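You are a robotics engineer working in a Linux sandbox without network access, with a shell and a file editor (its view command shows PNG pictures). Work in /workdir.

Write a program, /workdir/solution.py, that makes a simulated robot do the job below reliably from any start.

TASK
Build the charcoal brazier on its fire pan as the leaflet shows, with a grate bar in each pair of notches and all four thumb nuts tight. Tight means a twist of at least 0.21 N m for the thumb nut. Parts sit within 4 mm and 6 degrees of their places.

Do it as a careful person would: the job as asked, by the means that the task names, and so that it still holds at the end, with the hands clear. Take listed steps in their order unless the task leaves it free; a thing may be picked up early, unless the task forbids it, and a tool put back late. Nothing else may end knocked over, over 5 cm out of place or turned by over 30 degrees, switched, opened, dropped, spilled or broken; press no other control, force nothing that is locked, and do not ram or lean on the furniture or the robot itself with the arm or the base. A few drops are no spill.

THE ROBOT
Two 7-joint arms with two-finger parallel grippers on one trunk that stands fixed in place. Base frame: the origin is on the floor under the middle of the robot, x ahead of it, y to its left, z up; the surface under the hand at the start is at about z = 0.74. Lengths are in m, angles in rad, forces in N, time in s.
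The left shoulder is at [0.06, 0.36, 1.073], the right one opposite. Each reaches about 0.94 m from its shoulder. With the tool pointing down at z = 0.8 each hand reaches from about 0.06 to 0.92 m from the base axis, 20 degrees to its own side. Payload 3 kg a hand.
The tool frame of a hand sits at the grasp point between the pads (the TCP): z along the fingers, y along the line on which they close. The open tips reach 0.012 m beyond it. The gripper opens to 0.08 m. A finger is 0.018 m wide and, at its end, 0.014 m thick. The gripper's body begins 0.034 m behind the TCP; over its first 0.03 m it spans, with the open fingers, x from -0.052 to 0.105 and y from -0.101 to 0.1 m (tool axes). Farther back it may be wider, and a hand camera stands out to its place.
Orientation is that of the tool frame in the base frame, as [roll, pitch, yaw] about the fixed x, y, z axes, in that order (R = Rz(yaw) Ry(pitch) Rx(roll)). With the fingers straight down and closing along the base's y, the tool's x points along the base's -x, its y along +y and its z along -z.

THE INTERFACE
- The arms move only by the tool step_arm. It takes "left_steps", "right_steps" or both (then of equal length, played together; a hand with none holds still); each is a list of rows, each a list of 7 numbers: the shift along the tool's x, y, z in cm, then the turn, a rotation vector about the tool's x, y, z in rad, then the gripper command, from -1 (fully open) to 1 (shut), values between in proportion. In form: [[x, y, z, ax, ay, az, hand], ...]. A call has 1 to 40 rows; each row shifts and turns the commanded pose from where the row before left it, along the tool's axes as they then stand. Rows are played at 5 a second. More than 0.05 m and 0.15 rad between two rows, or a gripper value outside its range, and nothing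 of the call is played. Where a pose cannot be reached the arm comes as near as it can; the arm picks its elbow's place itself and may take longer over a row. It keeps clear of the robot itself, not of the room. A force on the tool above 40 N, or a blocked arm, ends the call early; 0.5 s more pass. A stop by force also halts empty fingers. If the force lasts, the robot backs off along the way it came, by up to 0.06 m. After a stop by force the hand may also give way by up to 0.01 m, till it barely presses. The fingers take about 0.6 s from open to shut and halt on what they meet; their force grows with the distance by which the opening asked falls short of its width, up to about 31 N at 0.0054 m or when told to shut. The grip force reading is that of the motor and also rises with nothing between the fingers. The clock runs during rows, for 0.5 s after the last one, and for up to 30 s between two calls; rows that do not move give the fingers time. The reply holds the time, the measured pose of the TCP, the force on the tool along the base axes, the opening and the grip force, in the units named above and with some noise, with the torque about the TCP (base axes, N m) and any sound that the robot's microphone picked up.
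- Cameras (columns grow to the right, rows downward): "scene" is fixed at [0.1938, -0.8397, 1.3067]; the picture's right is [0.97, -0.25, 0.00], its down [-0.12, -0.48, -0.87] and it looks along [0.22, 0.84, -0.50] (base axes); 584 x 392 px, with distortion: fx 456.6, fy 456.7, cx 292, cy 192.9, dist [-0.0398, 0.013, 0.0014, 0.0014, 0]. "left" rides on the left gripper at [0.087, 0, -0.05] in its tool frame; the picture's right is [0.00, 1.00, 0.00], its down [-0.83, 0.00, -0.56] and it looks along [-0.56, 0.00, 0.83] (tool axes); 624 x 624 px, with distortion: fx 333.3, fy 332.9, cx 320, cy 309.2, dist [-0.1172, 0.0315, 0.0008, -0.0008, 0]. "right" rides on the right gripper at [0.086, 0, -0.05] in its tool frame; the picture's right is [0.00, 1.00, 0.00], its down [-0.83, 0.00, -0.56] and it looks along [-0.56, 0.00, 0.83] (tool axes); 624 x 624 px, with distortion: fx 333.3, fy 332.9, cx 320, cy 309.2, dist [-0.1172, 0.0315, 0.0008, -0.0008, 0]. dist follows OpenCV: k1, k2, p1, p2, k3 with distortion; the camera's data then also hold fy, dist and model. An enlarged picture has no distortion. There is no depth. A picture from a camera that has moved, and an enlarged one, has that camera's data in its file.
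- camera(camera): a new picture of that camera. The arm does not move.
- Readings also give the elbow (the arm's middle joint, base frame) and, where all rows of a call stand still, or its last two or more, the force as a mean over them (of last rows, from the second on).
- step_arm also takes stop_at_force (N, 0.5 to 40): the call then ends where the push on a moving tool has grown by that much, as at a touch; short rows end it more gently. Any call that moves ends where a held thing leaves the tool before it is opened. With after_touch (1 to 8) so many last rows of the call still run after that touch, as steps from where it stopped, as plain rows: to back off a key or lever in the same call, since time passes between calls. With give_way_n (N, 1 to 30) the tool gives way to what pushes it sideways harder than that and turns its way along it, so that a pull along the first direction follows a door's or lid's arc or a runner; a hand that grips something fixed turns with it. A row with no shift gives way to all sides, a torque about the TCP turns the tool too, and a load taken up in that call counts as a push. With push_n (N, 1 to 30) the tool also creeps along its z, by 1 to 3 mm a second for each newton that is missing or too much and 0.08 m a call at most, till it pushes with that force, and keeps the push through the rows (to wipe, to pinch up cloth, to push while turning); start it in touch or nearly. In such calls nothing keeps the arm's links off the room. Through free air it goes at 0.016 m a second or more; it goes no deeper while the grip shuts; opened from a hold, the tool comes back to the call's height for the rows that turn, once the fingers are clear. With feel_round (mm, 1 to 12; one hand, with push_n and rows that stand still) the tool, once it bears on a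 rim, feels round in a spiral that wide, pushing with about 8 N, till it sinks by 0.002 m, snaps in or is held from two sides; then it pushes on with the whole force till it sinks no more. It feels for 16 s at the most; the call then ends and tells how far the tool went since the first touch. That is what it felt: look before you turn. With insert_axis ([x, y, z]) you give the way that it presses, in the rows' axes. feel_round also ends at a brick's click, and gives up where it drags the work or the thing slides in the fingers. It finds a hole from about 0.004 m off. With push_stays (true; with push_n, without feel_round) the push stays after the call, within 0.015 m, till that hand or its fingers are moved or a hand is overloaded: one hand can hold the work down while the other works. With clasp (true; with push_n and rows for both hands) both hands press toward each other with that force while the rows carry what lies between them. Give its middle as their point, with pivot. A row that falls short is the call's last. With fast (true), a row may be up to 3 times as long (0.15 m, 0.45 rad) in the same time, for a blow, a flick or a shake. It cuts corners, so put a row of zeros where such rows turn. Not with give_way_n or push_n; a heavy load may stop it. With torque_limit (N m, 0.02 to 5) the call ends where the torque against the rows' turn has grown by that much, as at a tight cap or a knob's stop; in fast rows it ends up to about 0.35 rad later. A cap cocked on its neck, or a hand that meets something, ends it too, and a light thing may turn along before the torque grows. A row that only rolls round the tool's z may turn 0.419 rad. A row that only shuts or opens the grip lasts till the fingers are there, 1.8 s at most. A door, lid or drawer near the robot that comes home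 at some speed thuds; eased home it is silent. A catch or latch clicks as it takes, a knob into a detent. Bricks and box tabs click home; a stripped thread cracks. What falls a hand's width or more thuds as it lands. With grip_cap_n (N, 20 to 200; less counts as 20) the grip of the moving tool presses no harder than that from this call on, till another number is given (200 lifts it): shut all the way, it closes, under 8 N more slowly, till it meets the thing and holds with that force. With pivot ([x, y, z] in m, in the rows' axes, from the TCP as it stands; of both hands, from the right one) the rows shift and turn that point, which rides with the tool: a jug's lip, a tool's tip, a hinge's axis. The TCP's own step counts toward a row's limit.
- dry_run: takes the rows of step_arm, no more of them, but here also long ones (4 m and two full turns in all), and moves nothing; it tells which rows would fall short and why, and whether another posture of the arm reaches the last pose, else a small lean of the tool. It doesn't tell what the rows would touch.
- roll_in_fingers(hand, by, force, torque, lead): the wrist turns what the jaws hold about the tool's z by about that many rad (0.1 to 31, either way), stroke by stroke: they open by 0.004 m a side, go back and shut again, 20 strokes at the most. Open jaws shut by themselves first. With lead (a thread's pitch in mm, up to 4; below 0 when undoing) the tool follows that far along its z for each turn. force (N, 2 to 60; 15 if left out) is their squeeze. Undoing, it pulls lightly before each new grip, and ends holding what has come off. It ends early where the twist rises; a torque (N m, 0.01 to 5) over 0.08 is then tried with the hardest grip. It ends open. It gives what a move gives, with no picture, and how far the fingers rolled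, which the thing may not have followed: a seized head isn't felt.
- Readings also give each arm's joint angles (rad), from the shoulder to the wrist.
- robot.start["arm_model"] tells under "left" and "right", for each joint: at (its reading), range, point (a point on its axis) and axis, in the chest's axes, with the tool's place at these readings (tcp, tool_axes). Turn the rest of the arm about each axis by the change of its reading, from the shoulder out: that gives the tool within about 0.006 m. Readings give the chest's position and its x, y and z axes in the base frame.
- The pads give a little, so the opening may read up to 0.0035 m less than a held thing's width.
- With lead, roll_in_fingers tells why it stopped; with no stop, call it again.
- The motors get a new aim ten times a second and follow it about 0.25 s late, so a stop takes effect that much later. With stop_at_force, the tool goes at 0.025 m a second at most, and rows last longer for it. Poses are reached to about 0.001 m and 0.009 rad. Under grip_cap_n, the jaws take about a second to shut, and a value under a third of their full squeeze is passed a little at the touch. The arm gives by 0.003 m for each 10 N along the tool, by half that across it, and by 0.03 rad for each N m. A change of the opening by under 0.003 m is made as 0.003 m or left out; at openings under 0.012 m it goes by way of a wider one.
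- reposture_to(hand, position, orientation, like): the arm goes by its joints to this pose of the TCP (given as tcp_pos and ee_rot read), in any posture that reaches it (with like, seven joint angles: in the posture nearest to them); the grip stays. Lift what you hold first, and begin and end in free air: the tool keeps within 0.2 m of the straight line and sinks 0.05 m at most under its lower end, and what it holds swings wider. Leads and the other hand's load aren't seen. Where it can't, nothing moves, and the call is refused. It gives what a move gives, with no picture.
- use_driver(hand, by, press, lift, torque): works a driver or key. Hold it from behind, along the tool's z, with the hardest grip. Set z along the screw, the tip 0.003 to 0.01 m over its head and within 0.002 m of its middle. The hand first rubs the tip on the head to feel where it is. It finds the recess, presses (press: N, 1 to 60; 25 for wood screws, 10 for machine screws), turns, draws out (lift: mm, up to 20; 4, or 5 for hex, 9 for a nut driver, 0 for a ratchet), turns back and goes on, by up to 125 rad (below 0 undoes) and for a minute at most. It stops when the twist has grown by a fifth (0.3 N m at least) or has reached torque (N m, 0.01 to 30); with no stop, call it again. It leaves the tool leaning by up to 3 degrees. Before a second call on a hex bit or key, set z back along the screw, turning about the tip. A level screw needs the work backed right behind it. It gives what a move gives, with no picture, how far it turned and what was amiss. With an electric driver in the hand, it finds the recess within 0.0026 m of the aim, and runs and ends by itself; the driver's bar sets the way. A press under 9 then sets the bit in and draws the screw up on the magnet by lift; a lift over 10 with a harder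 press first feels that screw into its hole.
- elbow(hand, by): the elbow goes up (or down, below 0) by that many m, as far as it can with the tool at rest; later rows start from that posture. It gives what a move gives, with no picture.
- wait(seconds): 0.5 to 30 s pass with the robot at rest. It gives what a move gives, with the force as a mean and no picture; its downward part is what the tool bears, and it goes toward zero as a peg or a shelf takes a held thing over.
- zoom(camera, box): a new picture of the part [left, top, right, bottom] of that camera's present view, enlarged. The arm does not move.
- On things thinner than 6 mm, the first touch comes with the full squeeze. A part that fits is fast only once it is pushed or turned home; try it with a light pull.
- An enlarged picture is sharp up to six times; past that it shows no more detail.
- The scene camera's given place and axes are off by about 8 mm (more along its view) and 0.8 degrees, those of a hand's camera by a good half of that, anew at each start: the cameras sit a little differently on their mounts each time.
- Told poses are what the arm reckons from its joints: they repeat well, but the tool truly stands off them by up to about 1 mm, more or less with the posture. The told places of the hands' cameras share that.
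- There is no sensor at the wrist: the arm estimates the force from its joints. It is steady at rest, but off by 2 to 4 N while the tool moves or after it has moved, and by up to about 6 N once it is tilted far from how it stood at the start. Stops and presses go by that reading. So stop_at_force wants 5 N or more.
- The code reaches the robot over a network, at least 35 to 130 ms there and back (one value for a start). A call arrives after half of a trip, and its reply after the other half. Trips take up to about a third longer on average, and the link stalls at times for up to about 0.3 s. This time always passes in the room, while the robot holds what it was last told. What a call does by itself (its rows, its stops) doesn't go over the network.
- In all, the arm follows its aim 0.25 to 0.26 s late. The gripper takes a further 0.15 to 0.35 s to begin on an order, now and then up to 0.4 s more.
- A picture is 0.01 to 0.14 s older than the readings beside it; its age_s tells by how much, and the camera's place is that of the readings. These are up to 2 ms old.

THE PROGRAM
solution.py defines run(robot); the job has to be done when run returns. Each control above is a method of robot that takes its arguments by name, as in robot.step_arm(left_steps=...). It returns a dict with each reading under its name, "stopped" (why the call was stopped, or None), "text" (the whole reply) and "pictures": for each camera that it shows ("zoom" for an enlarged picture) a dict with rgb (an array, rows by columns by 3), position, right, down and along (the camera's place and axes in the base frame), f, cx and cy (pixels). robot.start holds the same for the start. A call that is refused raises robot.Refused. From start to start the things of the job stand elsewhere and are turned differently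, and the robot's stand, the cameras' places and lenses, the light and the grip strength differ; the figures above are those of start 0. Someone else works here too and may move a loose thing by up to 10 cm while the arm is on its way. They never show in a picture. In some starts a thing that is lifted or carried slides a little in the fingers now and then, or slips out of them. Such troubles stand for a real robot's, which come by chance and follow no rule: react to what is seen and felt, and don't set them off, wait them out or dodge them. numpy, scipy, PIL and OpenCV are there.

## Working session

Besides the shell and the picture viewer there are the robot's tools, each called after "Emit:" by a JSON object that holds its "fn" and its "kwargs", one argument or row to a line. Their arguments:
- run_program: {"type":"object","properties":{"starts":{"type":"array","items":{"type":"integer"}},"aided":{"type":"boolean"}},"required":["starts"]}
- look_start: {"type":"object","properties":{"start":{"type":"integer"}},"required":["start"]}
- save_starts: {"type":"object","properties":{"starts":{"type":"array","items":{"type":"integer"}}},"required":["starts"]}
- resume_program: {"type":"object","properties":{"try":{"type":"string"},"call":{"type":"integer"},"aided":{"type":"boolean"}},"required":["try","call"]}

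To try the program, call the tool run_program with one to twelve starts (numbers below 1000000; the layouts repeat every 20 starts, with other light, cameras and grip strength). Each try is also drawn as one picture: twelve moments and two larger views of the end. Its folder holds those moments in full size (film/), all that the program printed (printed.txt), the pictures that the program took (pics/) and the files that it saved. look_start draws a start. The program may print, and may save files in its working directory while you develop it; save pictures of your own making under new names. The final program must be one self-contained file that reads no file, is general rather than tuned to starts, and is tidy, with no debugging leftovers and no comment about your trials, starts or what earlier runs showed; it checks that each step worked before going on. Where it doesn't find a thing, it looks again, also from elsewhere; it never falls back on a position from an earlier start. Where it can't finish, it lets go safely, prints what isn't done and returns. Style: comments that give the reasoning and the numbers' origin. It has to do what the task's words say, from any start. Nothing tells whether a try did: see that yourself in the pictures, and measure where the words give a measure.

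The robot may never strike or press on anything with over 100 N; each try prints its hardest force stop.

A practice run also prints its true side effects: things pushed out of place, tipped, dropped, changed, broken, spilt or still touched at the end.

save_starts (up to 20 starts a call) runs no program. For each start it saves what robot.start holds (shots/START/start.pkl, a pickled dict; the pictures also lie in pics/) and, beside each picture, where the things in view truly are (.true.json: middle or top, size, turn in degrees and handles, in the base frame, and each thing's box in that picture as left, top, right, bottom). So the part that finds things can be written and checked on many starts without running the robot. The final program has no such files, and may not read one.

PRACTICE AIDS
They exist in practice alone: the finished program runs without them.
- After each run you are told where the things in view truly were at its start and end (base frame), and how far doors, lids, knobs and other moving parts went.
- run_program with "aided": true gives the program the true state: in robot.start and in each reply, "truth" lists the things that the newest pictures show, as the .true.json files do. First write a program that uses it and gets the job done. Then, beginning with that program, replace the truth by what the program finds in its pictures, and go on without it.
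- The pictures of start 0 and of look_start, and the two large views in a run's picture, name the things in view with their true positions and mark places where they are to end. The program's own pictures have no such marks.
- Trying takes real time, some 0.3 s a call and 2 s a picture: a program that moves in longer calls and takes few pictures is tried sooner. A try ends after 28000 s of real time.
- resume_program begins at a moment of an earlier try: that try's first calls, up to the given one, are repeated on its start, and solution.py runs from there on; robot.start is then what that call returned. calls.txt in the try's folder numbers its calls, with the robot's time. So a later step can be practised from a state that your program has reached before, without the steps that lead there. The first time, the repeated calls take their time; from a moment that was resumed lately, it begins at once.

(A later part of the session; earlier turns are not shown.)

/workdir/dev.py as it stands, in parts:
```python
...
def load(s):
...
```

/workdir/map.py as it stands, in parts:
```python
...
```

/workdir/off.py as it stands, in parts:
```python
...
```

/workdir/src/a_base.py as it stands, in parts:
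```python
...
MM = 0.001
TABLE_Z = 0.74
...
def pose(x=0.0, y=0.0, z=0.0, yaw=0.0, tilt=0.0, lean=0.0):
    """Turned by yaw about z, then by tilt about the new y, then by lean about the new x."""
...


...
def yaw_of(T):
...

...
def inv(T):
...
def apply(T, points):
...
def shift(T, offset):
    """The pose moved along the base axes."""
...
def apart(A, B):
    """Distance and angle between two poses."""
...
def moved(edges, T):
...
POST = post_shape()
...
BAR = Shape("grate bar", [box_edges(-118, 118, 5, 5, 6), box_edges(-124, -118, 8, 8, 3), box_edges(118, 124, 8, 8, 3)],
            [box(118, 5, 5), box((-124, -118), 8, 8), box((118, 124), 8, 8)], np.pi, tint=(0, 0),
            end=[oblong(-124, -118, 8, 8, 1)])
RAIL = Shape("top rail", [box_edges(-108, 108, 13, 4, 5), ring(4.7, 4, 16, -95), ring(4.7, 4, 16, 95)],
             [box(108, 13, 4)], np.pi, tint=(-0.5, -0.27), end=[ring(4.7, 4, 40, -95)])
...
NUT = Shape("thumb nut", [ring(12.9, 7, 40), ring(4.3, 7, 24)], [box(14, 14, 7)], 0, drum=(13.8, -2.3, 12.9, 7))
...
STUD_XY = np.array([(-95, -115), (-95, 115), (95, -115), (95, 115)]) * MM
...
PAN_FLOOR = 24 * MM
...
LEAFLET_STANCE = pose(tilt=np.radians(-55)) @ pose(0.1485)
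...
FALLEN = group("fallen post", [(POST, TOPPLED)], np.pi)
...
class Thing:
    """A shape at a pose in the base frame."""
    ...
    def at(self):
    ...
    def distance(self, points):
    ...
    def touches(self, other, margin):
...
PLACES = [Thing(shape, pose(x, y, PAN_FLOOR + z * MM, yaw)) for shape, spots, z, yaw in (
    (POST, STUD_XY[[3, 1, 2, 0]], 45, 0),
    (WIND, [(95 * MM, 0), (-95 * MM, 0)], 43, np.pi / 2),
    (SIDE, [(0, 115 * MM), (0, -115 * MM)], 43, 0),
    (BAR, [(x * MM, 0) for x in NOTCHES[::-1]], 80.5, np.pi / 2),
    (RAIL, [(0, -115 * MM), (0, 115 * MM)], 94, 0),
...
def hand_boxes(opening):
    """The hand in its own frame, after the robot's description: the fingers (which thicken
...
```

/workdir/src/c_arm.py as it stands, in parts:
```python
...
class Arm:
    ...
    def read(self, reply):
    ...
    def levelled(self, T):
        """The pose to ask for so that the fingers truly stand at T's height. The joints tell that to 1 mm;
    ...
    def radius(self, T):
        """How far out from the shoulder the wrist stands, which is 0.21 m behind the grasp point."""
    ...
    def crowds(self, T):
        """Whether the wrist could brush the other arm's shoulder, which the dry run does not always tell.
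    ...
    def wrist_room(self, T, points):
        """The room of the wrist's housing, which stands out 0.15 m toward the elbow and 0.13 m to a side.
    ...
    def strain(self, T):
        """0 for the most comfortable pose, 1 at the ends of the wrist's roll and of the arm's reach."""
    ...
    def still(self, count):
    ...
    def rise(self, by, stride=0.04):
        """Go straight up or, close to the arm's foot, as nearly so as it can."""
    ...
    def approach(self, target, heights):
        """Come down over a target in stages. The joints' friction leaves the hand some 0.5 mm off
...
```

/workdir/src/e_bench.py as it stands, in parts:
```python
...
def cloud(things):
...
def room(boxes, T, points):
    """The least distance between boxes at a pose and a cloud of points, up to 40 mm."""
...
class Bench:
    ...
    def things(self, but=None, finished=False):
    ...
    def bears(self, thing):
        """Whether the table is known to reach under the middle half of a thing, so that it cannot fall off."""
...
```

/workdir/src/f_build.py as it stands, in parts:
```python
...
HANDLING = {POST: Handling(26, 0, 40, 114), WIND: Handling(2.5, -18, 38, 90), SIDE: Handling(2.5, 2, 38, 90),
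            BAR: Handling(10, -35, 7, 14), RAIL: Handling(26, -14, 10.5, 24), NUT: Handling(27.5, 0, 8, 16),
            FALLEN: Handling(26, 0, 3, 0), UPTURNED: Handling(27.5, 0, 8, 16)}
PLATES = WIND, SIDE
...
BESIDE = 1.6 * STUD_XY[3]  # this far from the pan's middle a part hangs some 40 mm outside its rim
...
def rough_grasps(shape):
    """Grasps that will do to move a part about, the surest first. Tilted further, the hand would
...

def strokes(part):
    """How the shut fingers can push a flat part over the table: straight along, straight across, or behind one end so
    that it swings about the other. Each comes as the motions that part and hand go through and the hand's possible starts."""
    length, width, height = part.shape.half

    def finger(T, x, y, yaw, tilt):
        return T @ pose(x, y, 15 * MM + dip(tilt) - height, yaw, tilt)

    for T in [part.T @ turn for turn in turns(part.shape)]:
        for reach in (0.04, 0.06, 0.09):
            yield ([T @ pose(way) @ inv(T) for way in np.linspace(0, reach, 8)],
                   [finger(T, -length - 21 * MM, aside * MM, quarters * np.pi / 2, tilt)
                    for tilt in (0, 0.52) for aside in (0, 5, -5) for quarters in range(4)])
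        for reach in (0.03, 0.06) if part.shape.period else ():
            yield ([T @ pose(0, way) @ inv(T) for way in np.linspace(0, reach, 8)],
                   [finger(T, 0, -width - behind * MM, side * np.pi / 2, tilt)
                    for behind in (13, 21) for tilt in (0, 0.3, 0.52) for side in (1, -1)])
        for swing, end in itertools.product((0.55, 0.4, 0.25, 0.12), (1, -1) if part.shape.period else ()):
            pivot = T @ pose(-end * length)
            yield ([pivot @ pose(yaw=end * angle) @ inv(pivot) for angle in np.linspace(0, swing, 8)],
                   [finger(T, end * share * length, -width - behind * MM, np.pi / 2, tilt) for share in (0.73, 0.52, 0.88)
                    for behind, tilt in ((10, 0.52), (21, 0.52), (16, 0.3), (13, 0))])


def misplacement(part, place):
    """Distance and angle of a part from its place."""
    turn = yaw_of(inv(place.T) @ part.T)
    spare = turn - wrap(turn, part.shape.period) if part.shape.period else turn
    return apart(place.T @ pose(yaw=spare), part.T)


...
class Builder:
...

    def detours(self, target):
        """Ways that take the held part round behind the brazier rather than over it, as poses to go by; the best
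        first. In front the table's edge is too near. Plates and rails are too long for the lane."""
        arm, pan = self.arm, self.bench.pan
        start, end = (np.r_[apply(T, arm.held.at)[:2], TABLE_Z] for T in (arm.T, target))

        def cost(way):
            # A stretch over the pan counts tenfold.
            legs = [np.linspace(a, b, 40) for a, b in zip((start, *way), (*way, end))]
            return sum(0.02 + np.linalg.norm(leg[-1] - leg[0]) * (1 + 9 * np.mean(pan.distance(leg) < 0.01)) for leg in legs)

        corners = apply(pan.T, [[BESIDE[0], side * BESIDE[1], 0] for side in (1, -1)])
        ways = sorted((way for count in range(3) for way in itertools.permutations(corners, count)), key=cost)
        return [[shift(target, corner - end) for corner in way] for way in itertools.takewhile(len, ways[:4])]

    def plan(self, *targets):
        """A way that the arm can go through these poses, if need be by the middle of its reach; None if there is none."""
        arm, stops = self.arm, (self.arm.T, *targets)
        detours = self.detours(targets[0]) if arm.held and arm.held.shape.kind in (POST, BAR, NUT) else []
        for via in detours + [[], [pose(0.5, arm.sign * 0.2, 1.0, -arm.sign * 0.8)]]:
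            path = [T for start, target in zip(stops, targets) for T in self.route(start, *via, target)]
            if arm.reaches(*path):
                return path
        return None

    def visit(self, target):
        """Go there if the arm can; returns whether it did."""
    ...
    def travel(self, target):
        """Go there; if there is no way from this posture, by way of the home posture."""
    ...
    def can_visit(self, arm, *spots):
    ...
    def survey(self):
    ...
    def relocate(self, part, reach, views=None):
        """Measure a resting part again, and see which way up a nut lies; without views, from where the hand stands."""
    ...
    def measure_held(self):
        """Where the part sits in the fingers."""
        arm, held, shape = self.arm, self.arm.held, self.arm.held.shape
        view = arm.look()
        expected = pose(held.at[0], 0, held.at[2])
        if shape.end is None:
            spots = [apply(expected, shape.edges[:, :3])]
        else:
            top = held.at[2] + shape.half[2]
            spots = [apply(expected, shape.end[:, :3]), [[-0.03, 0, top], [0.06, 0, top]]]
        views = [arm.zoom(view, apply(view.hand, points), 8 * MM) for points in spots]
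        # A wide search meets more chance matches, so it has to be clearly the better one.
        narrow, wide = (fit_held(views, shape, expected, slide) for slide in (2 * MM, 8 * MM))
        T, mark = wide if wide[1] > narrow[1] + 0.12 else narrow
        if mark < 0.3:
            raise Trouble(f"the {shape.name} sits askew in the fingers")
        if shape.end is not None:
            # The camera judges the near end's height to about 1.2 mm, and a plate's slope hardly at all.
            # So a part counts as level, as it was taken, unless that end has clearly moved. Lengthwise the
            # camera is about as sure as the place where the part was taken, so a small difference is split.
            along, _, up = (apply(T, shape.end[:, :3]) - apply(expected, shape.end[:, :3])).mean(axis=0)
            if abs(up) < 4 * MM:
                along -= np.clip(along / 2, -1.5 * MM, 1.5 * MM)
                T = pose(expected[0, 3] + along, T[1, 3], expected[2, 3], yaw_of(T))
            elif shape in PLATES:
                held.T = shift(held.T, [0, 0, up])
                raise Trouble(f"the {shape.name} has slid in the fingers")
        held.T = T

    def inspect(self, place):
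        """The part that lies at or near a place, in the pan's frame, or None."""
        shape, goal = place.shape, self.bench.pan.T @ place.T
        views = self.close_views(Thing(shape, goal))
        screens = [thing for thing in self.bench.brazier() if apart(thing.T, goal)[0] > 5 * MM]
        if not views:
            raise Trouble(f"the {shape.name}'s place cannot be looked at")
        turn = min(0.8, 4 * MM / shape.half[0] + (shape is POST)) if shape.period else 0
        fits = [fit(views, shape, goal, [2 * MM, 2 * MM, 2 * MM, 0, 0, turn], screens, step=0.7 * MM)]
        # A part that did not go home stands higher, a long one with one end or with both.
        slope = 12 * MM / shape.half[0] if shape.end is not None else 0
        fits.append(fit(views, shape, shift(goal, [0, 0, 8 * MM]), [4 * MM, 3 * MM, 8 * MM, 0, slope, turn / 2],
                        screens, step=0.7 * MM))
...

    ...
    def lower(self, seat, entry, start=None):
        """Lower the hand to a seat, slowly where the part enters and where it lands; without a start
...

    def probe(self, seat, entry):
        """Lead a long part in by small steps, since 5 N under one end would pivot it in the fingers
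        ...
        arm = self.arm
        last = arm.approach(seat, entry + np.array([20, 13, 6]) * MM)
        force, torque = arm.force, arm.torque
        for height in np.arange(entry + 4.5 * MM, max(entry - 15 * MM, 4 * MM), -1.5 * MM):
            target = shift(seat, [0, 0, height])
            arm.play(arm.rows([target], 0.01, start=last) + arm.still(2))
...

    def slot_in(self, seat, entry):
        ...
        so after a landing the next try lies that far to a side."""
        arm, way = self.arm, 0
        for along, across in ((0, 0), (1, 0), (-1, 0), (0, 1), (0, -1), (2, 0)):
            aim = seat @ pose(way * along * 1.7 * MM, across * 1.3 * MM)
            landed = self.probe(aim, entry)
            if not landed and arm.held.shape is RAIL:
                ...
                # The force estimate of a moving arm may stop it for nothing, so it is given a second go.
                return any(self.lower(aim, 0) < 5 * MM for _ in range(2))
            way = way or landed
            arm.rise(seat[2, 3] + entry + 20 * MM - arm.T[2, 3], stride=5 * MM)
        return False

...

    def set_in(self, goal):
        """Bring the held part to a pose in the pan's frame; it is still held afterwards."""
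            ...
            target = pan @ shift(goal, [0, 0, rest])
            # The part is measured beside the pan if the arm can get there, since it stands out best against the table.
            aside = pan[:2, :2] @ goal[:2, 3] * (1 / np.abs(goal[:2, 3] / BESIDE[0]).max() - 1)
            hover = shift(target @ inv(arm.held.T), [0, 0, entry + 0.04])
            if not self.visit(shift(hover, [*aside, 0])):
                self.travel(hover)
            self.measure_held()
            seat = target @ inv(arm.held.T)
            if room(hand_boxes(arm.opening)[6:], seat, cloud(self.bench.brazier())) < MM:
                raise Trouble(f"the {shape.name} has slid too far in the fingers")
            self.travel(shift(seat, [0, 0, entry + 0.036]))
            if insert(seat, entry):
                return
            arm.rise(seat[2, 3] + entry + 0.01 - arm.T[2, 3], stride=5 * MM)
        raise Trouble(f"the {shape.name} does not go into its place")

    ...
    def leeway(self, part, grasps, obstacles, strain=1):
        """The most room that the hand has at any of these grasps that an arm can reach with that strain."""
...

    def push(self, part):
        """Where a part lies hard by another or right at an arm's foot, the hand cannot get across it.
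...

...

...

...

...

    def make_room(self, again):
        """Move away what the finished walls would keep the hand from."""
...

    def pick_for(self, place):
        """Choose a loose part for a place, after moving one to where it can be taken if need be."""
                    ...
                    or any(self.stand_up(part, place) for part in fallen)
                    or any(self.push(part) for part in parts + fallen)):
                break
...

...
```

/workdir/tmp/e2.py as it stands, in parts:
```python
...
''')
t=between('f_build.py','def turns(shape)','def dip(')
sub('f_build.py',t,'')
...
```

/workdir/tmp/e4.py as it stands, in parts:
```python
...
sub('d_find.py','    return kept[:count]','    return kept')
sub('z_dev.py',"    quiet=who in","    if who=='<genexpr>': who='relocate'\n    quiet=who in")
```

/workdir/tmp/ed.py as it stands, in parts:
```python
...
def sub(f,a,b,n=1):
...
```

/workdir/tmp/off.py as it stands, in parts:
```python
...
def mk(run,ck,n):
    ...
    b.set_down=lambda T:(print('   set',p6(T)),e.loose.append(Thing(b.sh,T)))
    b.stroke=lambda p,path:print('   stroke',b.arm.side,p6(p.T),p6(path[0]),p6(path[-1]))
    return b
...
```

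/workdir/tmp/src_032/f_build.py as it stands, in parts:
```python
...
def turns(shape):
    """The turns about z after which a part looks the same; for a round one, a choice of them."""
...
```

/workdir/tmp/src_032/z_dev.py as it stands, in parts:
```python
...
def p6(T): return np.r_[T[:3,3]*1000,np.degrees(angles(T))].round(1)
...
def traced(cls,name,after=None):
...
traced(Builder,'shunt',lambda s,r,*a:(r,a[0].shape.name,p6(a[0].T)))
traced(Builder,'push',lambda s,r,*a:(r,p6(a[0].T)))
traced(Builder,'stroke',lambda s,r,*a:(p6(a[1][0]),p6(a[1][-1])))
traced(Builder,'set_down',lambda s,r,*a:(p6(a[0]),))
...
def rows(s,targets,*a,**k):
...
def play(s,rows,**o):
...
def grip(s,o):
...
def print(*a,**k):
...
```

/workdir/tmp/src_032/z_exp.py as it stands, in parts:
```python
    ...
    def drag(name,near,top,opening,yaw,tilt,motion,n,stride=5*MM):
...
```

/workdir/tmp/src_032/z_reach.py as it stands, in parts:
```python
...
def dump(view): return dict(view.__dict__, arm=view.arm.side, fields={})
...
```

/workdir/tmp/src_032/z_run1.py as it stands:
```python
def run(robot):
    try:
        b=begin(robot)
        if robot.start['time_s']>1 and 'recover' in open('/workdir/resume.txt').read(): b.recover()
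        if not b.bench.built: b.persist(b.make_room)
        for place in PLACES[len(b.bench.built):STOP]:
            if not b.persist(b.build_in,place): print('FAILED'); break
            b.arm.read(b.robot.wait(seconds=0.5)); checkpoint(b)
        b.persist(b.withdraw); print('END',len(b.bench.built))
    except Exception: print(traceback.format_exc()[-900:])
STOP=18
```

```bash
cd /workdir; cat > tmp/e3.py <<'E'
import sys; sys.path.insert(0,'tmp')
from ed import sub
def between(f,x,y):
    a=open('src/'+f).read(); i=a.index(x); return a[i:a.index(y,i)]
F='f_build.py'
sub(F,between(F,'    def detours(','    def plan('),'''    def detours(self, target):
        """Ways that take the held part round the brazier rather than over it, as poses to go by; the best first."""
        arm, pan = self.arm, self.bench.pan
        start, end = (np.r_[apply(T, arm.held.at)[:2], TABLE_Z] for T in (arm.T, target))

        def cost(way):
            # A stretch over the pan counts tenfold; one in front of it, along the table's edge, fourfold.
            legs = [np.linspace(a, b, 40) for a, b in zip((start, *way), (*way, end))]
            weights = [np.select([pan.distance(leg) < 0.01, leg[:, 0] < pan.at[0] - 0.12], [10, 4], 1).mean() for leg in legs]
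            return sum(0.02 + np.linalg.norm(leg[-1] - leg[0]) * weight for leg, weight in zip(legs, weights))

        corners = apply(pan.T, np.c_[np.sign(STUD_XY) * BESIDE, np.zeros(4)])
        ways = sorted((way for count in range(3) for way in itertools.permutations(corners, count)), key=cost)
        return [[shift(target, corner - end) for corner in way] for way in itertools.takewhile(len, ways[:6])]

''')
sub(F,'''        detours = self.detours(targets[0]) if arm.held and arm.held.shape.kind in (POST, BAR, NUT) else []
''','''        # Plates and rails lie crosswise to the lanes round the pan, so they go straight.
        detours = self.detours(targets[0]) if arm.held and arm.held.shape.kind in (POST, BAR, NUT) else []
''')

# plates
sub(F,'''        """Where the part sits in the fingers."""''','''        """Find out where the part sits in the fingers; returns whether a long one seems to have slid."""''')
sub(F,between(F,'        if shape.end is not None:\n            # The camera judges','    def inspect('),'''        slid = False
        if shape.end is not None:
            # The camera judges the near end's height to about 1.2 mm, and a plate's far worse. So a part counts
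            # as level, as it was taken, unless it is flat and that end has clearly moved. Lengthwise the
            # camera is about as sure as the place where the part was taken, so a small difference is split.
            along, _, up = (apply(T, shape.end[:, :3]) - apply(expected, shape.end[:, :3])).mean(axis=0)
            slid = abs(up) > 4 * MM
            if shape in PLATES or not slid:
                along -= np.clip(along / 2, -1.5 * MM, 1.5 * MM)
                T = pose(expected[0, 3] + along, T[1, 3], expected[2, 3], yaw_of(T))
        held.T = T
        return slid

''')
sub(F,'''        last = arm.approach(seat, entry + np.array([20, 13, 6]) * MM)
        force, torque = arm.force, arm.torque
        for height in np.arange(entry + 4.5 * MM, max(entry - 15 * MM, 4 * MM), -1.5 * MM):
''','''        last = arm.approach(seat, entry + sag + np.array([20, 13, 6]) * MM)
        force, torque = arm.force, arm.torque
        for height in np.arange(entry + sag + 4.5 * MM, max(entry - 15 * MM, 4 * MM), -1.5 * MM):
''')
sub(F,'def probe(self, seat, entry):','def probe(self, seat, entry, sag):')
sub(F,'''        arm, way = self.arm, 0
''','''        arm, way = self.arm, 0
        sag = 12 * MM if arm.held.shape in PLATES else 0  # of the 17 mm by which the fingers hold it, unseen
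''')
sub(F,'self.probe(aim, entry)','self.probe(aim, entry, sag)')
sub(F,'self.lower(aim, 0) < 5 * MM for','self.lower(aim, 0) < sag + 5 * MM for')
sub(F,'arm.rise(seat[2, 3] + entry + 20 * MM - arm.T[2, 3]','arm.rise(seat[2, 3] + entry + sag + 20 * MM - arm.T[2, 3]')
sub(F,'''    def set_in(self, goal):''','''    def grip_anew(self):
        """Stand a plate that has slid or pivoted in the middle of the pan, which levels it, and grip it again as before."""
        arm, shape = self.arm, self.arm.held.shape
        spot = self.bench.pan.T @ pose(z=PAN_FLOOR + shape.half[2], yaw=np.pi / 2)
        seat = min((spot @ turn @ inv(arm.held.T) for turn in turns(shape)), key=arm.strain)
        self.travel(shift(seat, [0, 0, 0.04]))
        self.lower(seat, 0.04)
        arm.play(arm.still(8), push_n=8)
        arm.grip(HANDLING[shape].opening)
        arm.approach(seat, [2 * MM, 0])
        arm.grip(0)
        arm.rise(0.025, stride=0.01)

    def set_in(self, goal):''')
sub(F,between(F,'            # The part is measured beside the pan','            seat = target @ inv(arm.held.T)\n'),'''            hover = shift(target @ inv(arm.held.T), [0, 0, entry + 0.04])
            # A small part is measured beside or behind the pan, since it stands out best against the table.
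            x, y = goal[:2, 3]
            aside = pan[:3, :2] @ ((0, np.sign(y) * BESIDE[1] - y) if y else (BESIDE[0] - x, 0))
            if shape in PLATES or not self.visit(shift(hover, aside)):
                self.travel(hover)
            if (self.measure_held() or again) and shape in PLATES:
                self.grip_anew()
                self.travel(hover)
                self.measure_held()
''')

# dragging
sub(F,between(F,'def strokes(part)','def misplacement('),'''def strokes(part):
    """How a part can be dragged over the table: pressed in its middle it slides any way; pressed near one end it
    trails, or swings about the other. Each comes as the spot along it and the motions, some 10 mm apart."""
    length, ways = part.shape.half[0], np.arange(0, 0.25, 0.01)
    for yaw in np.arange(16) * np.pi / 8:
        yield 0, [pose(way * np.cos(yaw), way * np.sin(yaw)) for way in ways]
    for end in (length, -length) if part.shape.period else ():
        pivot = part.T @ pose(-end)
        yield 0.8 * end, [pivot @ pose(np.copysign(way, end)) @ inv(pivot) for way in ways]
        for side in (1, -1):
            yield 0.8 * end, [pivot @ pose(yaw=4 * side * way) @ inv(pivot) for way in ways]


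def presses(part, spot):
    """The ways to set the fingertips on a spot of a part's top, as opening and pose; the surest first.
    Standing apart along the part, they keep it from turning. Tilted, they bear on their edges."""
    spread, top = (part.shape.half[0] - abs(spot)) / 3, part.shape.boxes[0][1, 2]
    return [(max(spread * (quarters % 2), 4 * MM),
             part.T @ pose(spot, 0, top, quarters * np.pi / 2, tilt) @ pose(-9 * MM * np.sign(tilt), 0, 12 * MM))
            for tilt in (0, 0.3, -0.3, 0.55) for quarters in (1, 3, 0, 2)]


''')
sub(F,between(F,'    def push(self, part)','    def make_room('),'''    def drag(self, part):
        """Where a part lies hard by another or right at an arm's foot, the hand cannot get across it.
        Drag it to where it lies better; returns whether there was a way."""
        obstacles = self.bench.obstacles(part)
        gap = min(4 * MM, room(part.shape.boxes, part.T, obstacles) - MM)

        def ease(motion):
            # Room counts up to 10 mm, the distance from an arm's foot up to 0.33 m.
            dragged = Thing(part.shape, motion @ part.T)
            return (20 * min(self.leeway(dragged, rough_grasps(part.shape), obstacles), 10 * MM)
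                    + min(0.33, *(arm.radius(dragged.T) for arm in self.arms)))

        def free(motion):
            dragged = Thing(part.shape, motion @ part.T)
            return room(part.shape.boxes, dragged.T, obstacles) > gap and self.bench.bears(dragged)

        now, choices = ease(np.eye(4)), []
        for spot, motions in strokes(part):
            motions = list(itertools.takewhile(free, motions))
            choices += [(ease(motions[n]) - now - n / 2000, spot, motions[:n + 1]) for n in (2, 4, 7, 11, 16, 22) if n < len(motions)]
        choices = sorted((choice for choice in choices if choice[0] > 0.01), key=lambda choice: -choice[0])
        for arm, (_, spot, motions) in itertools.product(sorted(self.arms, key=lambda arm: arm.radius(part.T)), choices):
            for opening, start in presses(part, spot):
                path = [motion @ start for motion in motions]
                if (all(arm.strain(T) < 1.3 and room(hand_boxes(opening), T, obstacles) > 4 * MM for T in path)
                        and self.can_visit(arm, path[0], path[-1])):
                    self.stroke(part, opening, path)
                    return True
        return False

    def stroke(self, part, opening, path):
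        arm, before = self.arm, part.T
        arm.asked = max(opening, 30 * MM)
        self.travel(shift(path[0], [0, 0, 0.1]))
        self.relocate(part, 8 * MM)
        # The arm gives by 3 mm for each 10 N, and under 15 N the pads take a part along.
        path = [arm.levelled(shift(part.T @ inv(before) @ T, [0, 0, -4.5 * MM])) for T in path]
        arm.asked = opening
        # A stroke that is cut short still helps; the survey tells how much.
        arm.play(arm.rows(path, 4 * MM, start=arm.approach(path[0], [0.03, 8 * MM])), stop_at_force=32)
        arm.rise(0.05, stride=0.02)
        self.survey()

''')
sub(F,'self.push(part)','self.drag(part)')
sub('z_dev.py',"traced(Builder,'push',","traced(Builder,'grip_anew')\ntraced(Builder,'drag',")
sub('z_dev.py',"(p6(a[1][0]),p6(a[1][-1]))","(a[1],p6(a[2][0]),p6(a[2][-1]))")
E
./py tmp/e3.py; sed -i 's/b.stroke=lambda p,path:/b.stroke=lambda p,o,path:/' off.py; cat tmp/t1.py; ./build.sh "src/z_dev.py src/z_run1.py"
```

```text
import sys; sys.path.insert(0,'/workdir')
from off import *
b=mk('030_start4',218,4); p,g=b.pick_for(PLACES[2]); print(p6(p.T))
def case(f,show=False):
    b=mk('030_start1',365,1); e=b.bench; e.ground=pickle.load(open('runs/030_start1/ck365.pkl','rb'))['ground']
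    f=Thing(FALLEN,f(e)); e.loose=[t for t in e.loose if t.shape is not POST]
    if any(f.touches(x,0) for x in e.things()[1:]+([e.pan] if f.at[2]<.76 else [])): return
    e.loose.append(f); t=time.time(); log=[]
    def st(p,path): log.append('push'); p.T=path[-1]@inv(path[0])@p.T
    b.stroke=st; b.take=lambda p,g:(log.append(b.arm.side[0]),e.loose.remove(p),setattr(b,'sh',p.shape)); b.set_down=lambda T:(log.append(p6(T)[:2].astype(int).tolist()),e.loose.append(Thing(b.sh,T)))
    s=p6(f.T)[:4].astype(int)
    try: b.pick_for(PLACES[3]); r='ok'
    except Trouble as x: r='FAIL'
    print(s,r,log,round(time.time()-t),flush=True); return b
b=case(lambda e:pose(.435,-.0965,.753,np.radians(99.5)))
rng=np.random.default_rng(0)

for i in range(60): case(lambda e:pose(rng.uniform(.26,.65),rng.uniform(-.38,.0),.753,rng.uniform(0,3.14)))
1890 solution.py
```

```bash
cd /workdir; cat > tmp/t2.py <<'E'
import sys,re; sys.path.insert(0,'/workdir')
from off import *
kind=sys.argv[1]; N=int(sys.argv[2]); rng=np.random.default_rng(int(sys.argv[3]))
stage={'post':2,'bar':9,'rail':12,'nut':15}[kind]
def ck(run):
    for f in glob.glob(f'runs/{run}/ck*.pkl'):
        d=pickle.load(open(f,'rb'))
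        if len(d['bench'][2])==stage: return int(re.findall(r'ck(\d+)',f)[0]),d['ground']
runs=[(f'032_start{s}',s%20) for s in (4,10,102,108,109,118,119)]; cks={r:ck(r) for r,_ in runs}
n=bad=0; fails=[]
while n<N:
    run,s=runs[rng.integers(len(runs))]; b=mk(run,cks[run][0],s); e=b.bench; e.ground=cks[run][1]; place=PLACES[stage]
    def cv(arm,*sp):
        ob=cloud(e.things()); b.arm=arm
        return all(0.22<arm.radius(T)<0.82 and not arm.crowds(T) and arm.wrist_room(T,ob)>5*MM for T in sp)
    b.can_visit=cv
    e.loose=[t for t in e.loose if t.shape is not place.shape or rng.random()<0]
    sh=FALLEN if kind=='post' else place.shape
    x,y=rng.uniform(-.2,.21),rng.uniform(-.36,.36); yaw=rng.uniform(0,3.14) if kind!='bar' or rng.random()<.3 else rng.normal(1.57,.25)
    f=Thing(sh,pose(e.pan.at[0]+x,e.pan.at[1]+y,TABLE_Z+sh.half[2],yaw))
    if kind=='post' and abs(x)<.11 and abs(y)<.13: f.T[2,3]+=0.0245
    if any(t.touches(f,0.0002) or f.touches(t,0) for t in e.things()): continue
    e.loose.append(f); e.ground=np.array([np.minimum(e.ground[0],cloud([f]).min(0)[:2]),np.maximum(e.ground[1],cloud([f]).max(0)[:2])]); t=time.time(); log=[]; n+=1
    def st(p,o,path): log.append('drag'); p.T=path[-1]@inv(path[0])@p.T
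    b.stroke=st; b.take=lambda p,g:(log.append(b.arm.side[0]),e.loose.remove(p),setattr(b,'sh',p.shape)); b.set_down=lambda T:e.loose.append(Thing(b.sh,T))
    T0=f.T.copy()
    try: b.pick_for(place); r='ok'
    except Trouble as x_: r='FAIL'; bad+=1; fails.append((run,cks[run][0],T0))
    if r=='FAIL' or 'drag' in log: print(run[4:],p6(e.pan.T)[:2].astype(int),int(x*1000),int(y*1000),int(np.degrees(yaw)),r,''.join(x[0] for x in log),round(time.time()-t),flush=True)
print(kind,bad,'of',n); pickle.dump(fails,open(f'tmp/fail_{kind}.pkl','wb'))
E
(timeout 560 ./py tmp/t2.py post 60 0 > tmp/o1.txt 2>&1 &) ; timeout 560 ./py tmp/t2.py bar 50 0 > tmp/o2.txt 2>&1; sleep 5; cat tmp/o1.txt tmp/o2.txt
```

```text
start4 [399 161] 52 -83 179 FAIL lllll 3
start10 [449  59] 178 -168 96 FAIL  9
start119 [449   8] -172 -112 77 ok drr 4
start119 [449   8] -93 -185 159 FAIL  4
start10 [449  59] 40 38 145 ok drl 6
start4 [399 161] -23 -8 175 FAIL lllll 3
start119 [449   8] 173 44 104 ok dl 10
start10 [449  59] 201 64 57 FAIL d 16
start4 [399 161] -11 5 142 FAIL lllll 3
start118 [449 109] 35 -76 178 FAIL drrrr 6
start4 [399 161] -4 -175 13 FAIL  5
start119 [449   8] -121 -275 91 ok dr 6
start108 [500  10] -92 -351 86 ok dr 9
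start4 [399 161] 168 331 108 FAIL lllll 2
start119 [450   8] 179 178 62 ok d 5
start119 [450   8] 158 -19 87 ok dl 14
start10 [450  59] 145 -54 75 FAIL  6
start10 [450  59] -169 -17 100 ok dr 8
start4 [398 160] -137 64 89 FAIL  6
start102 [501   9] -164 -53 86 ok dl 7
start108 [500  10] 167 -29 80 FAIL  10
start10 [450  59] 159 73 98 FAIL  6
start108 [500  10] -145 12 84 FAIL  2
start102 [501   9] 201 -57 97 FAIL  8
start109 [451   8] 152 24 97 ok ddr 17
start118 [449 109] -153 16 92 FAIL  6
start108 [500  10] -162 -119 74 ok dr 2
start102 [501   9] 138 -32 84 FAIL  10
start102 [501   9] -186 -1 78 ok d 7
start4 [398 160] 194 163 88 ok dl 11
bar 8 of 50
```

```bash
cd /workdir; cat tmp/o1.txt | tail -4; cat > tmp/t3.py <<'E'
import sys,re; sys.path.insert(0,'/workdir')
from off import *
from map import drawmap
kind=sys.argv[1]; sh={'post':FALLEN,'bar':BAR,'rail':RAIL,'nut':NUT}[kind]
for run,ck,T in pickle.load(open(f'tmp/fail_{kind}.pkl','rb')):
    b=mk(run,ck,int(run[9:])%20); e=b.bench; e.ground=pickle.load(open(f'runs/{run}/ck{ck}.pkl','rb'))['ground']
    e.loose=[t for t in e.loose if t.shape is not sh.kind]; f=Thing(sh,T); e.loose.append(f); ob=e.obstacles(f)
    foot=(e.leaflet.T@inv(LEAFLET_STANCE)); 
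    rs=[(round(room(hand_boxes(o),S,ob)*1000),round(spot*1000),i,round(min(a.strain(S) for a in b.arms),1)) for spot in (0,.8*sh.half[0],-.8*sh.half[0]) for i,(o,S) in enumerate(presses(f,spot))]
    print(run[9:],p6(inv(e.pan.T)@T)[[0,1,3]].round(),'leaf',p6(inv(e.pan.T)@foot)[[0,1,3]].round(),'ground',((e.ground-e.pan.at[:2])*1000).round().ravel(),sorted(rs)[::-1][:4])
E
./py tmp/t3.py bar; ./py tmp/t3.py post
```

```text
start119 [449   8] -121 -275 91 ok dr 6
start108 [500  10] -92 -351 86 ok dr 9
start4 [399 161] 168 331 108 FAIL lllll 2
start10 [449  59] 156 -132 91 ok ddll 18
10 [146. -55.  76.] leaf [242.  -3.  -1.] ground [-160. -508.  207.  477.] [(9, 99, 0, np.float64(0.7)), (6, 99, 13, np.float64(0.7)), (0, -99, 15, np.float64(0.7)), (-3, 0, 8, np.float64(0.7))]
4 [-138.   65.   90.] leaf [252.  10.   4.] ground [-194. -445.  342.  521.] [(14, 99, 14, np.float64(1.3)), (14, 99, 12, np.float64(1.6)), (11, 99, 6, np.float64(1.3)), (10, 99, 11, np.float64(1.2))]
108 [167. -29.  80.] leaf [255. -33.  -0.] ground [-193. -487.  407.  461.] [(11, 99, 13, np.float64(0.9)), (10, 0, 0, np.float64(0.7)), (8, 99, 0, np.float64(0.8)), (5, 99, 4, np.float64(0.8))]
10 [160.  73.  99.] leaf [242.  -3.  -1.] ground [-160. -508.  207.  477.] [(18, 99, 14, np.float64(1.0)), (16, 99, 5, np.float64(0.4)), (15, 99, 13, np.float64(0.5)), (13, 99, 8, np.float64(0.7))]
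108 [-146.   12.   84.] leaf [255. -33.  -0.] ground [-193. -487.  407.  461.] [(4, 0, 9, np.float64(0.6)), (4, -99, 9, np.float64(0.6)), (-3, 0, 1, np.float64(0.6)), (-4, -99, 1, np.float64(0.6))]
102 [201. -58.  98.] leaf [238.  41.  -4.] ground [-181. -422.  300.  516.] [(10, 99, 4, np.float64(0.7)), (5, 99, 13, np.float64(0.9)), (4, -99, 9, np.float64(0.4)), (3, 0, 5, np.float64(0.8))]
118 [-154.   16.   93.] leaf [241. -11.  -4.] ground [-171. -467.  208.  453.] [(11, 0, 9, np.float64(0.7)), (5, 99, 9, np.float64(1.1)), (2, 0, 1, np.float64(0.7)), (2, -99, 9, np.float64(0.7))]
102 [138. -33.  85.] leaf [238.  41.  -4.] ground [-181. -422.  300.  516.] [(5, 99, 8, np.float64(0.8)), (-3, 0, 8, np.float64(0.8)), (-4, 99, 0, np.float64(0.8)), (-5, 99, 13, np.float64(0.8))]Traceback (most recent call last):
  File "/workdir/tmp/t3.py", line 5, in <module>
    for run,ck,T in pickle.load(open(f'tmp/fail_{kind}.pkl','rb')):
                                ~~~~^^^^^^^^^^^^^^^^^^^^^^^^^^^^^
FileNotFoundError: [Errno 2] No such file or directory: 'tmp/fail_post.pkl'
```

```bash
cd /workdir; cat map.py | head -30; cat tmp/o1.txt | tail -5; ps aux | grep t2.py | head -3
```

```text
from off import *
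def drawmap(e,extra=(),name='tmp/m.png'):
    im=np.full((800,1300,3),255,np.uint8)
    def px(P): return np.c_[650-P[:,1]*900, 850-P[:,0]*900].astype(np.int32)
    for t in e.things():
        for bx in t.shape.boxes:
            c=apply(t.T,np.array(list(itertools.product(*bx.T)))); cv2.polylines(im,[cv2.convexHull(px(c))],True,(0,0,0),1)
    for T,boxes in extra:
        for bx in boxes:
            c=apply(T,np.array(list(itertools.product(*bx.T)))); cv2.polylines(im,[cv2.convexHull(px(c))],True,(0,0,255),1)
    g=px(e.ground); cv2.rectangle(im,tuple(g[0].tolist()),tuple(g[1].tolist()),(0,160,0))
    for s in (1,-1): cv2.circle(im,tuple(px(np.array([[.06,.36*s]]))[0].tolist()),8,(255,0,0),-1)
    cv2.imwrite(name,cv2.resize(im,None,fx=.7,fy=.7,interpolation=cv2.INTER_AREA))
if __name__=='__main__':
    b=mk('030_start1',365,1); e=b.bench
    e.ground=pickle.load(open('runs/030_start1/ck365.pkl','rb'))['ground']
    e.loose=[t for t in e.loose if t.shape is not POST]+[Thing(FALLEN,pose(.435,-.0965,.753,np.radians(99.5)))]; drawmap(e)
start108 [500  10] -92 -351 86 ok dr 9
start4 [399 161] 168 331 108 FAIL lllll 2
start10 [449  59] 156 -132 91 ok ddll 18
start10 [449  59] 180 -59 69 ok drl 12
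start119 [449   8] -91 -355 129 ok dr 7
agent    10871  0.0  0.0   7696  3256 ?        S    20:23   0:00 timeout 560 ./py tmp/t2.py post 60 0
agent    10873  0.0  0.1   5260  4196 ?        S    20:23   0:00 /bin/bash ./py tmp/t2.py post 60 0
```

```bash
cd /workdir; sleep 60; cat > tmp/t4.py <<'E'
import sys,re; sys.path.insert(0,'/workdir')
from off import *
kind=sys.argv[1]; sh={'post':FALLEN,'bar':BAR,'rail':RAIL,'nut':NUT}[kind]; ims=[]
for run,ck,T in pickle.load(open(f'tmp/fail_{kind}.pkl','rb'))[:12]:
    b=mk(run,ck,int(run[9:])%20); e=b.bench; e.ground=pickle.load(open(f'runs/{run}/ck{ck}.pkl','rb'))['ground']
    e.loose=[t for t in e.loose if t.shape is not sh.kind]; f=Thing(sh,T); e.loose.append(f)
    im=np.full((260,480,3),255,np.uint8)
    def px(P): return np.c_[240-(P[:,1]-e.pan.at[1])*430, 150-(P[:,0]-e.pan.at[0])*430].astype(np.int32)
    for t in e.things():
        for bx in t.shape.boxes:
            c=apply(t.T,np.array(list(itertools.product(*bx.T)))); cv2.polylines(im,[cv2.convexHull(px(c))],True,(0,0,255) if t is f else (0,0,0),1)
    g=px(e.ground); cv2.rectangle(im,tuple(g[0].tolist()),tuple(g[1].tolist()),(0,160,0)); ims.append(im)
while len(ims)%3: ims.append(ims[0]*0)
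cv2.imwrite('tmp/m.png',np.vstack([np.hstack(ims[i:i+3]) for i in range(0,len(ims),3)]))
E
./py tmp/t4.py bar; tail -n +15 tmp/o1.txt
```

```text
start10 [449  59] 156 -132 91 ok ddll 18
start10 [449  59] 180 -59 69 ok drl 12
start119 [449   8] -91 -355 129 ok dr 7
start10 [449  59] 185 -106 77 ok drl 12
start10 [449  59] 113 -184 4 FAIL  8
start118 [449 109] 152 24 67 FAIL d 14
post 11 of 60
```

View /workdir/tmp/m.png

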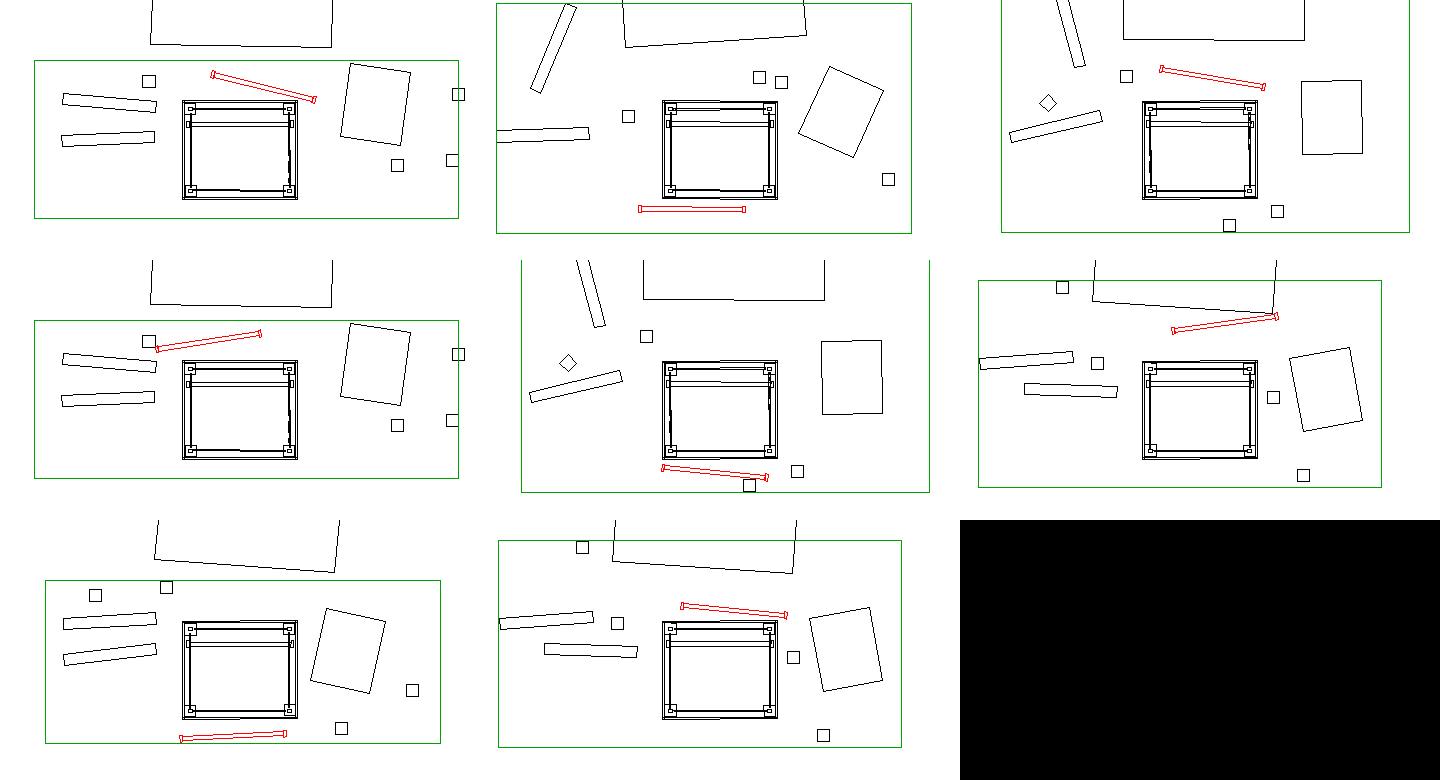

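```bash
cd /workdir; ./py tmp/t4.py post; ./py tmp/t3.py post | sed 's/np.float64//g' | cut -c1-200
```

```text
4 [ 52. -84. 179.] leaf [251.   8.   4.] ground [-195. -446.  341.  520.] [(17, 36, 13, (0.4)), (17, 0, 13, (0.5)), (13, 36, 11, (0.6)), (11, 36, 6, (0.5))]
10 [ 178. -168.   97.] leaf [242.  -3.  -1.] ground [-160. -508.  207.  477.] [(1, 0, 11, (0.6)), (1, 0, 6, (0.4)), (0, 36, 7, (0.8)), (-1, 0, 3, (0.7))]
119 [ -94. -186.  160.] leaf [236. -12.  -0.] ground [-186. -479.  305.  445.] [(1, 36, 1, (0.7)), (-1, 36, 9, (0.9)), (-2, 36, 14, (0.6)), (-9, 36, 4, (0.3))]
4 [-24.  -8. 176.] leaf [251.   8.   4.] ground [-195. -446.  341.  520.] [(40, 0, 8, (0.6)), (40, 0, 5, (0.4)), (40, 0, 1, (0.2)), (40, 0, 0, (0.6))]
10 [201.  65.  58.] leaf [242.  -3.  -1.] ground [-160. -508.  207.  477.] [(25, -36, 4, (0.7)), (21, 0, 4, (0.8)), (14, -36, 0, (0.7)), (8, -36, 13, (0.7))]
4 [-11.   5. 142.] leaf [251.   8.   4.] ground [-195. -446.  341.  520.] [(32, 36, 10, (0.3)), (31, 36, 15, (0.3)), (31, 0, 15, (0.3)), (31, 0, 7, (0.4))]
118 [ 36. -76. 179.] leaf [241. -11.  -4.] ground [-172. -468.  207.  453.] [(23, 36, 13, (0.4)), (23, 0, 13, (0.4)), (9, 36, 8, (0.2)), (9, 36, 5, (0.2))]
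4 [  -5. -176.   13.] leaf [251.   8.   4.] ground [-195. -446.  341.  520.] [(2, -36, 2, (0.5)), (-1, -36, 3, (0.5)), (-4, -36, 9, (0.4)), (-4, -36, 4, (0.2))]
4 [168. 332. 109.] leaf [251.   8.   4.] ground [-195. -446.  341.  520.] [(40, 0, 15, (0.3)), (40, 0, 12, (0.9)), (40, 0, 10, (0.9)), (40, 0, 9, (0.3))]
10 [ 113. -185.    4.] leaf [242.  -3.  -1.] ground [-160. -508.  207.  477.] [(-5, 0, 0, (0.2)), (-7, 36, 4, (0.3)), (-7, 36, 0, (0.2)), (-7, 0, 1, (0.6))]
118 [152.  25.  68.] leaf [241. -11.  -4.] ground [-172. -468.  207.  453.] [(21, 0, 1, (0.3)), (21, 0, 0, (0.7)), (20, 0, 7, (0.3)), (19, 36, 0, (0.8))]
```

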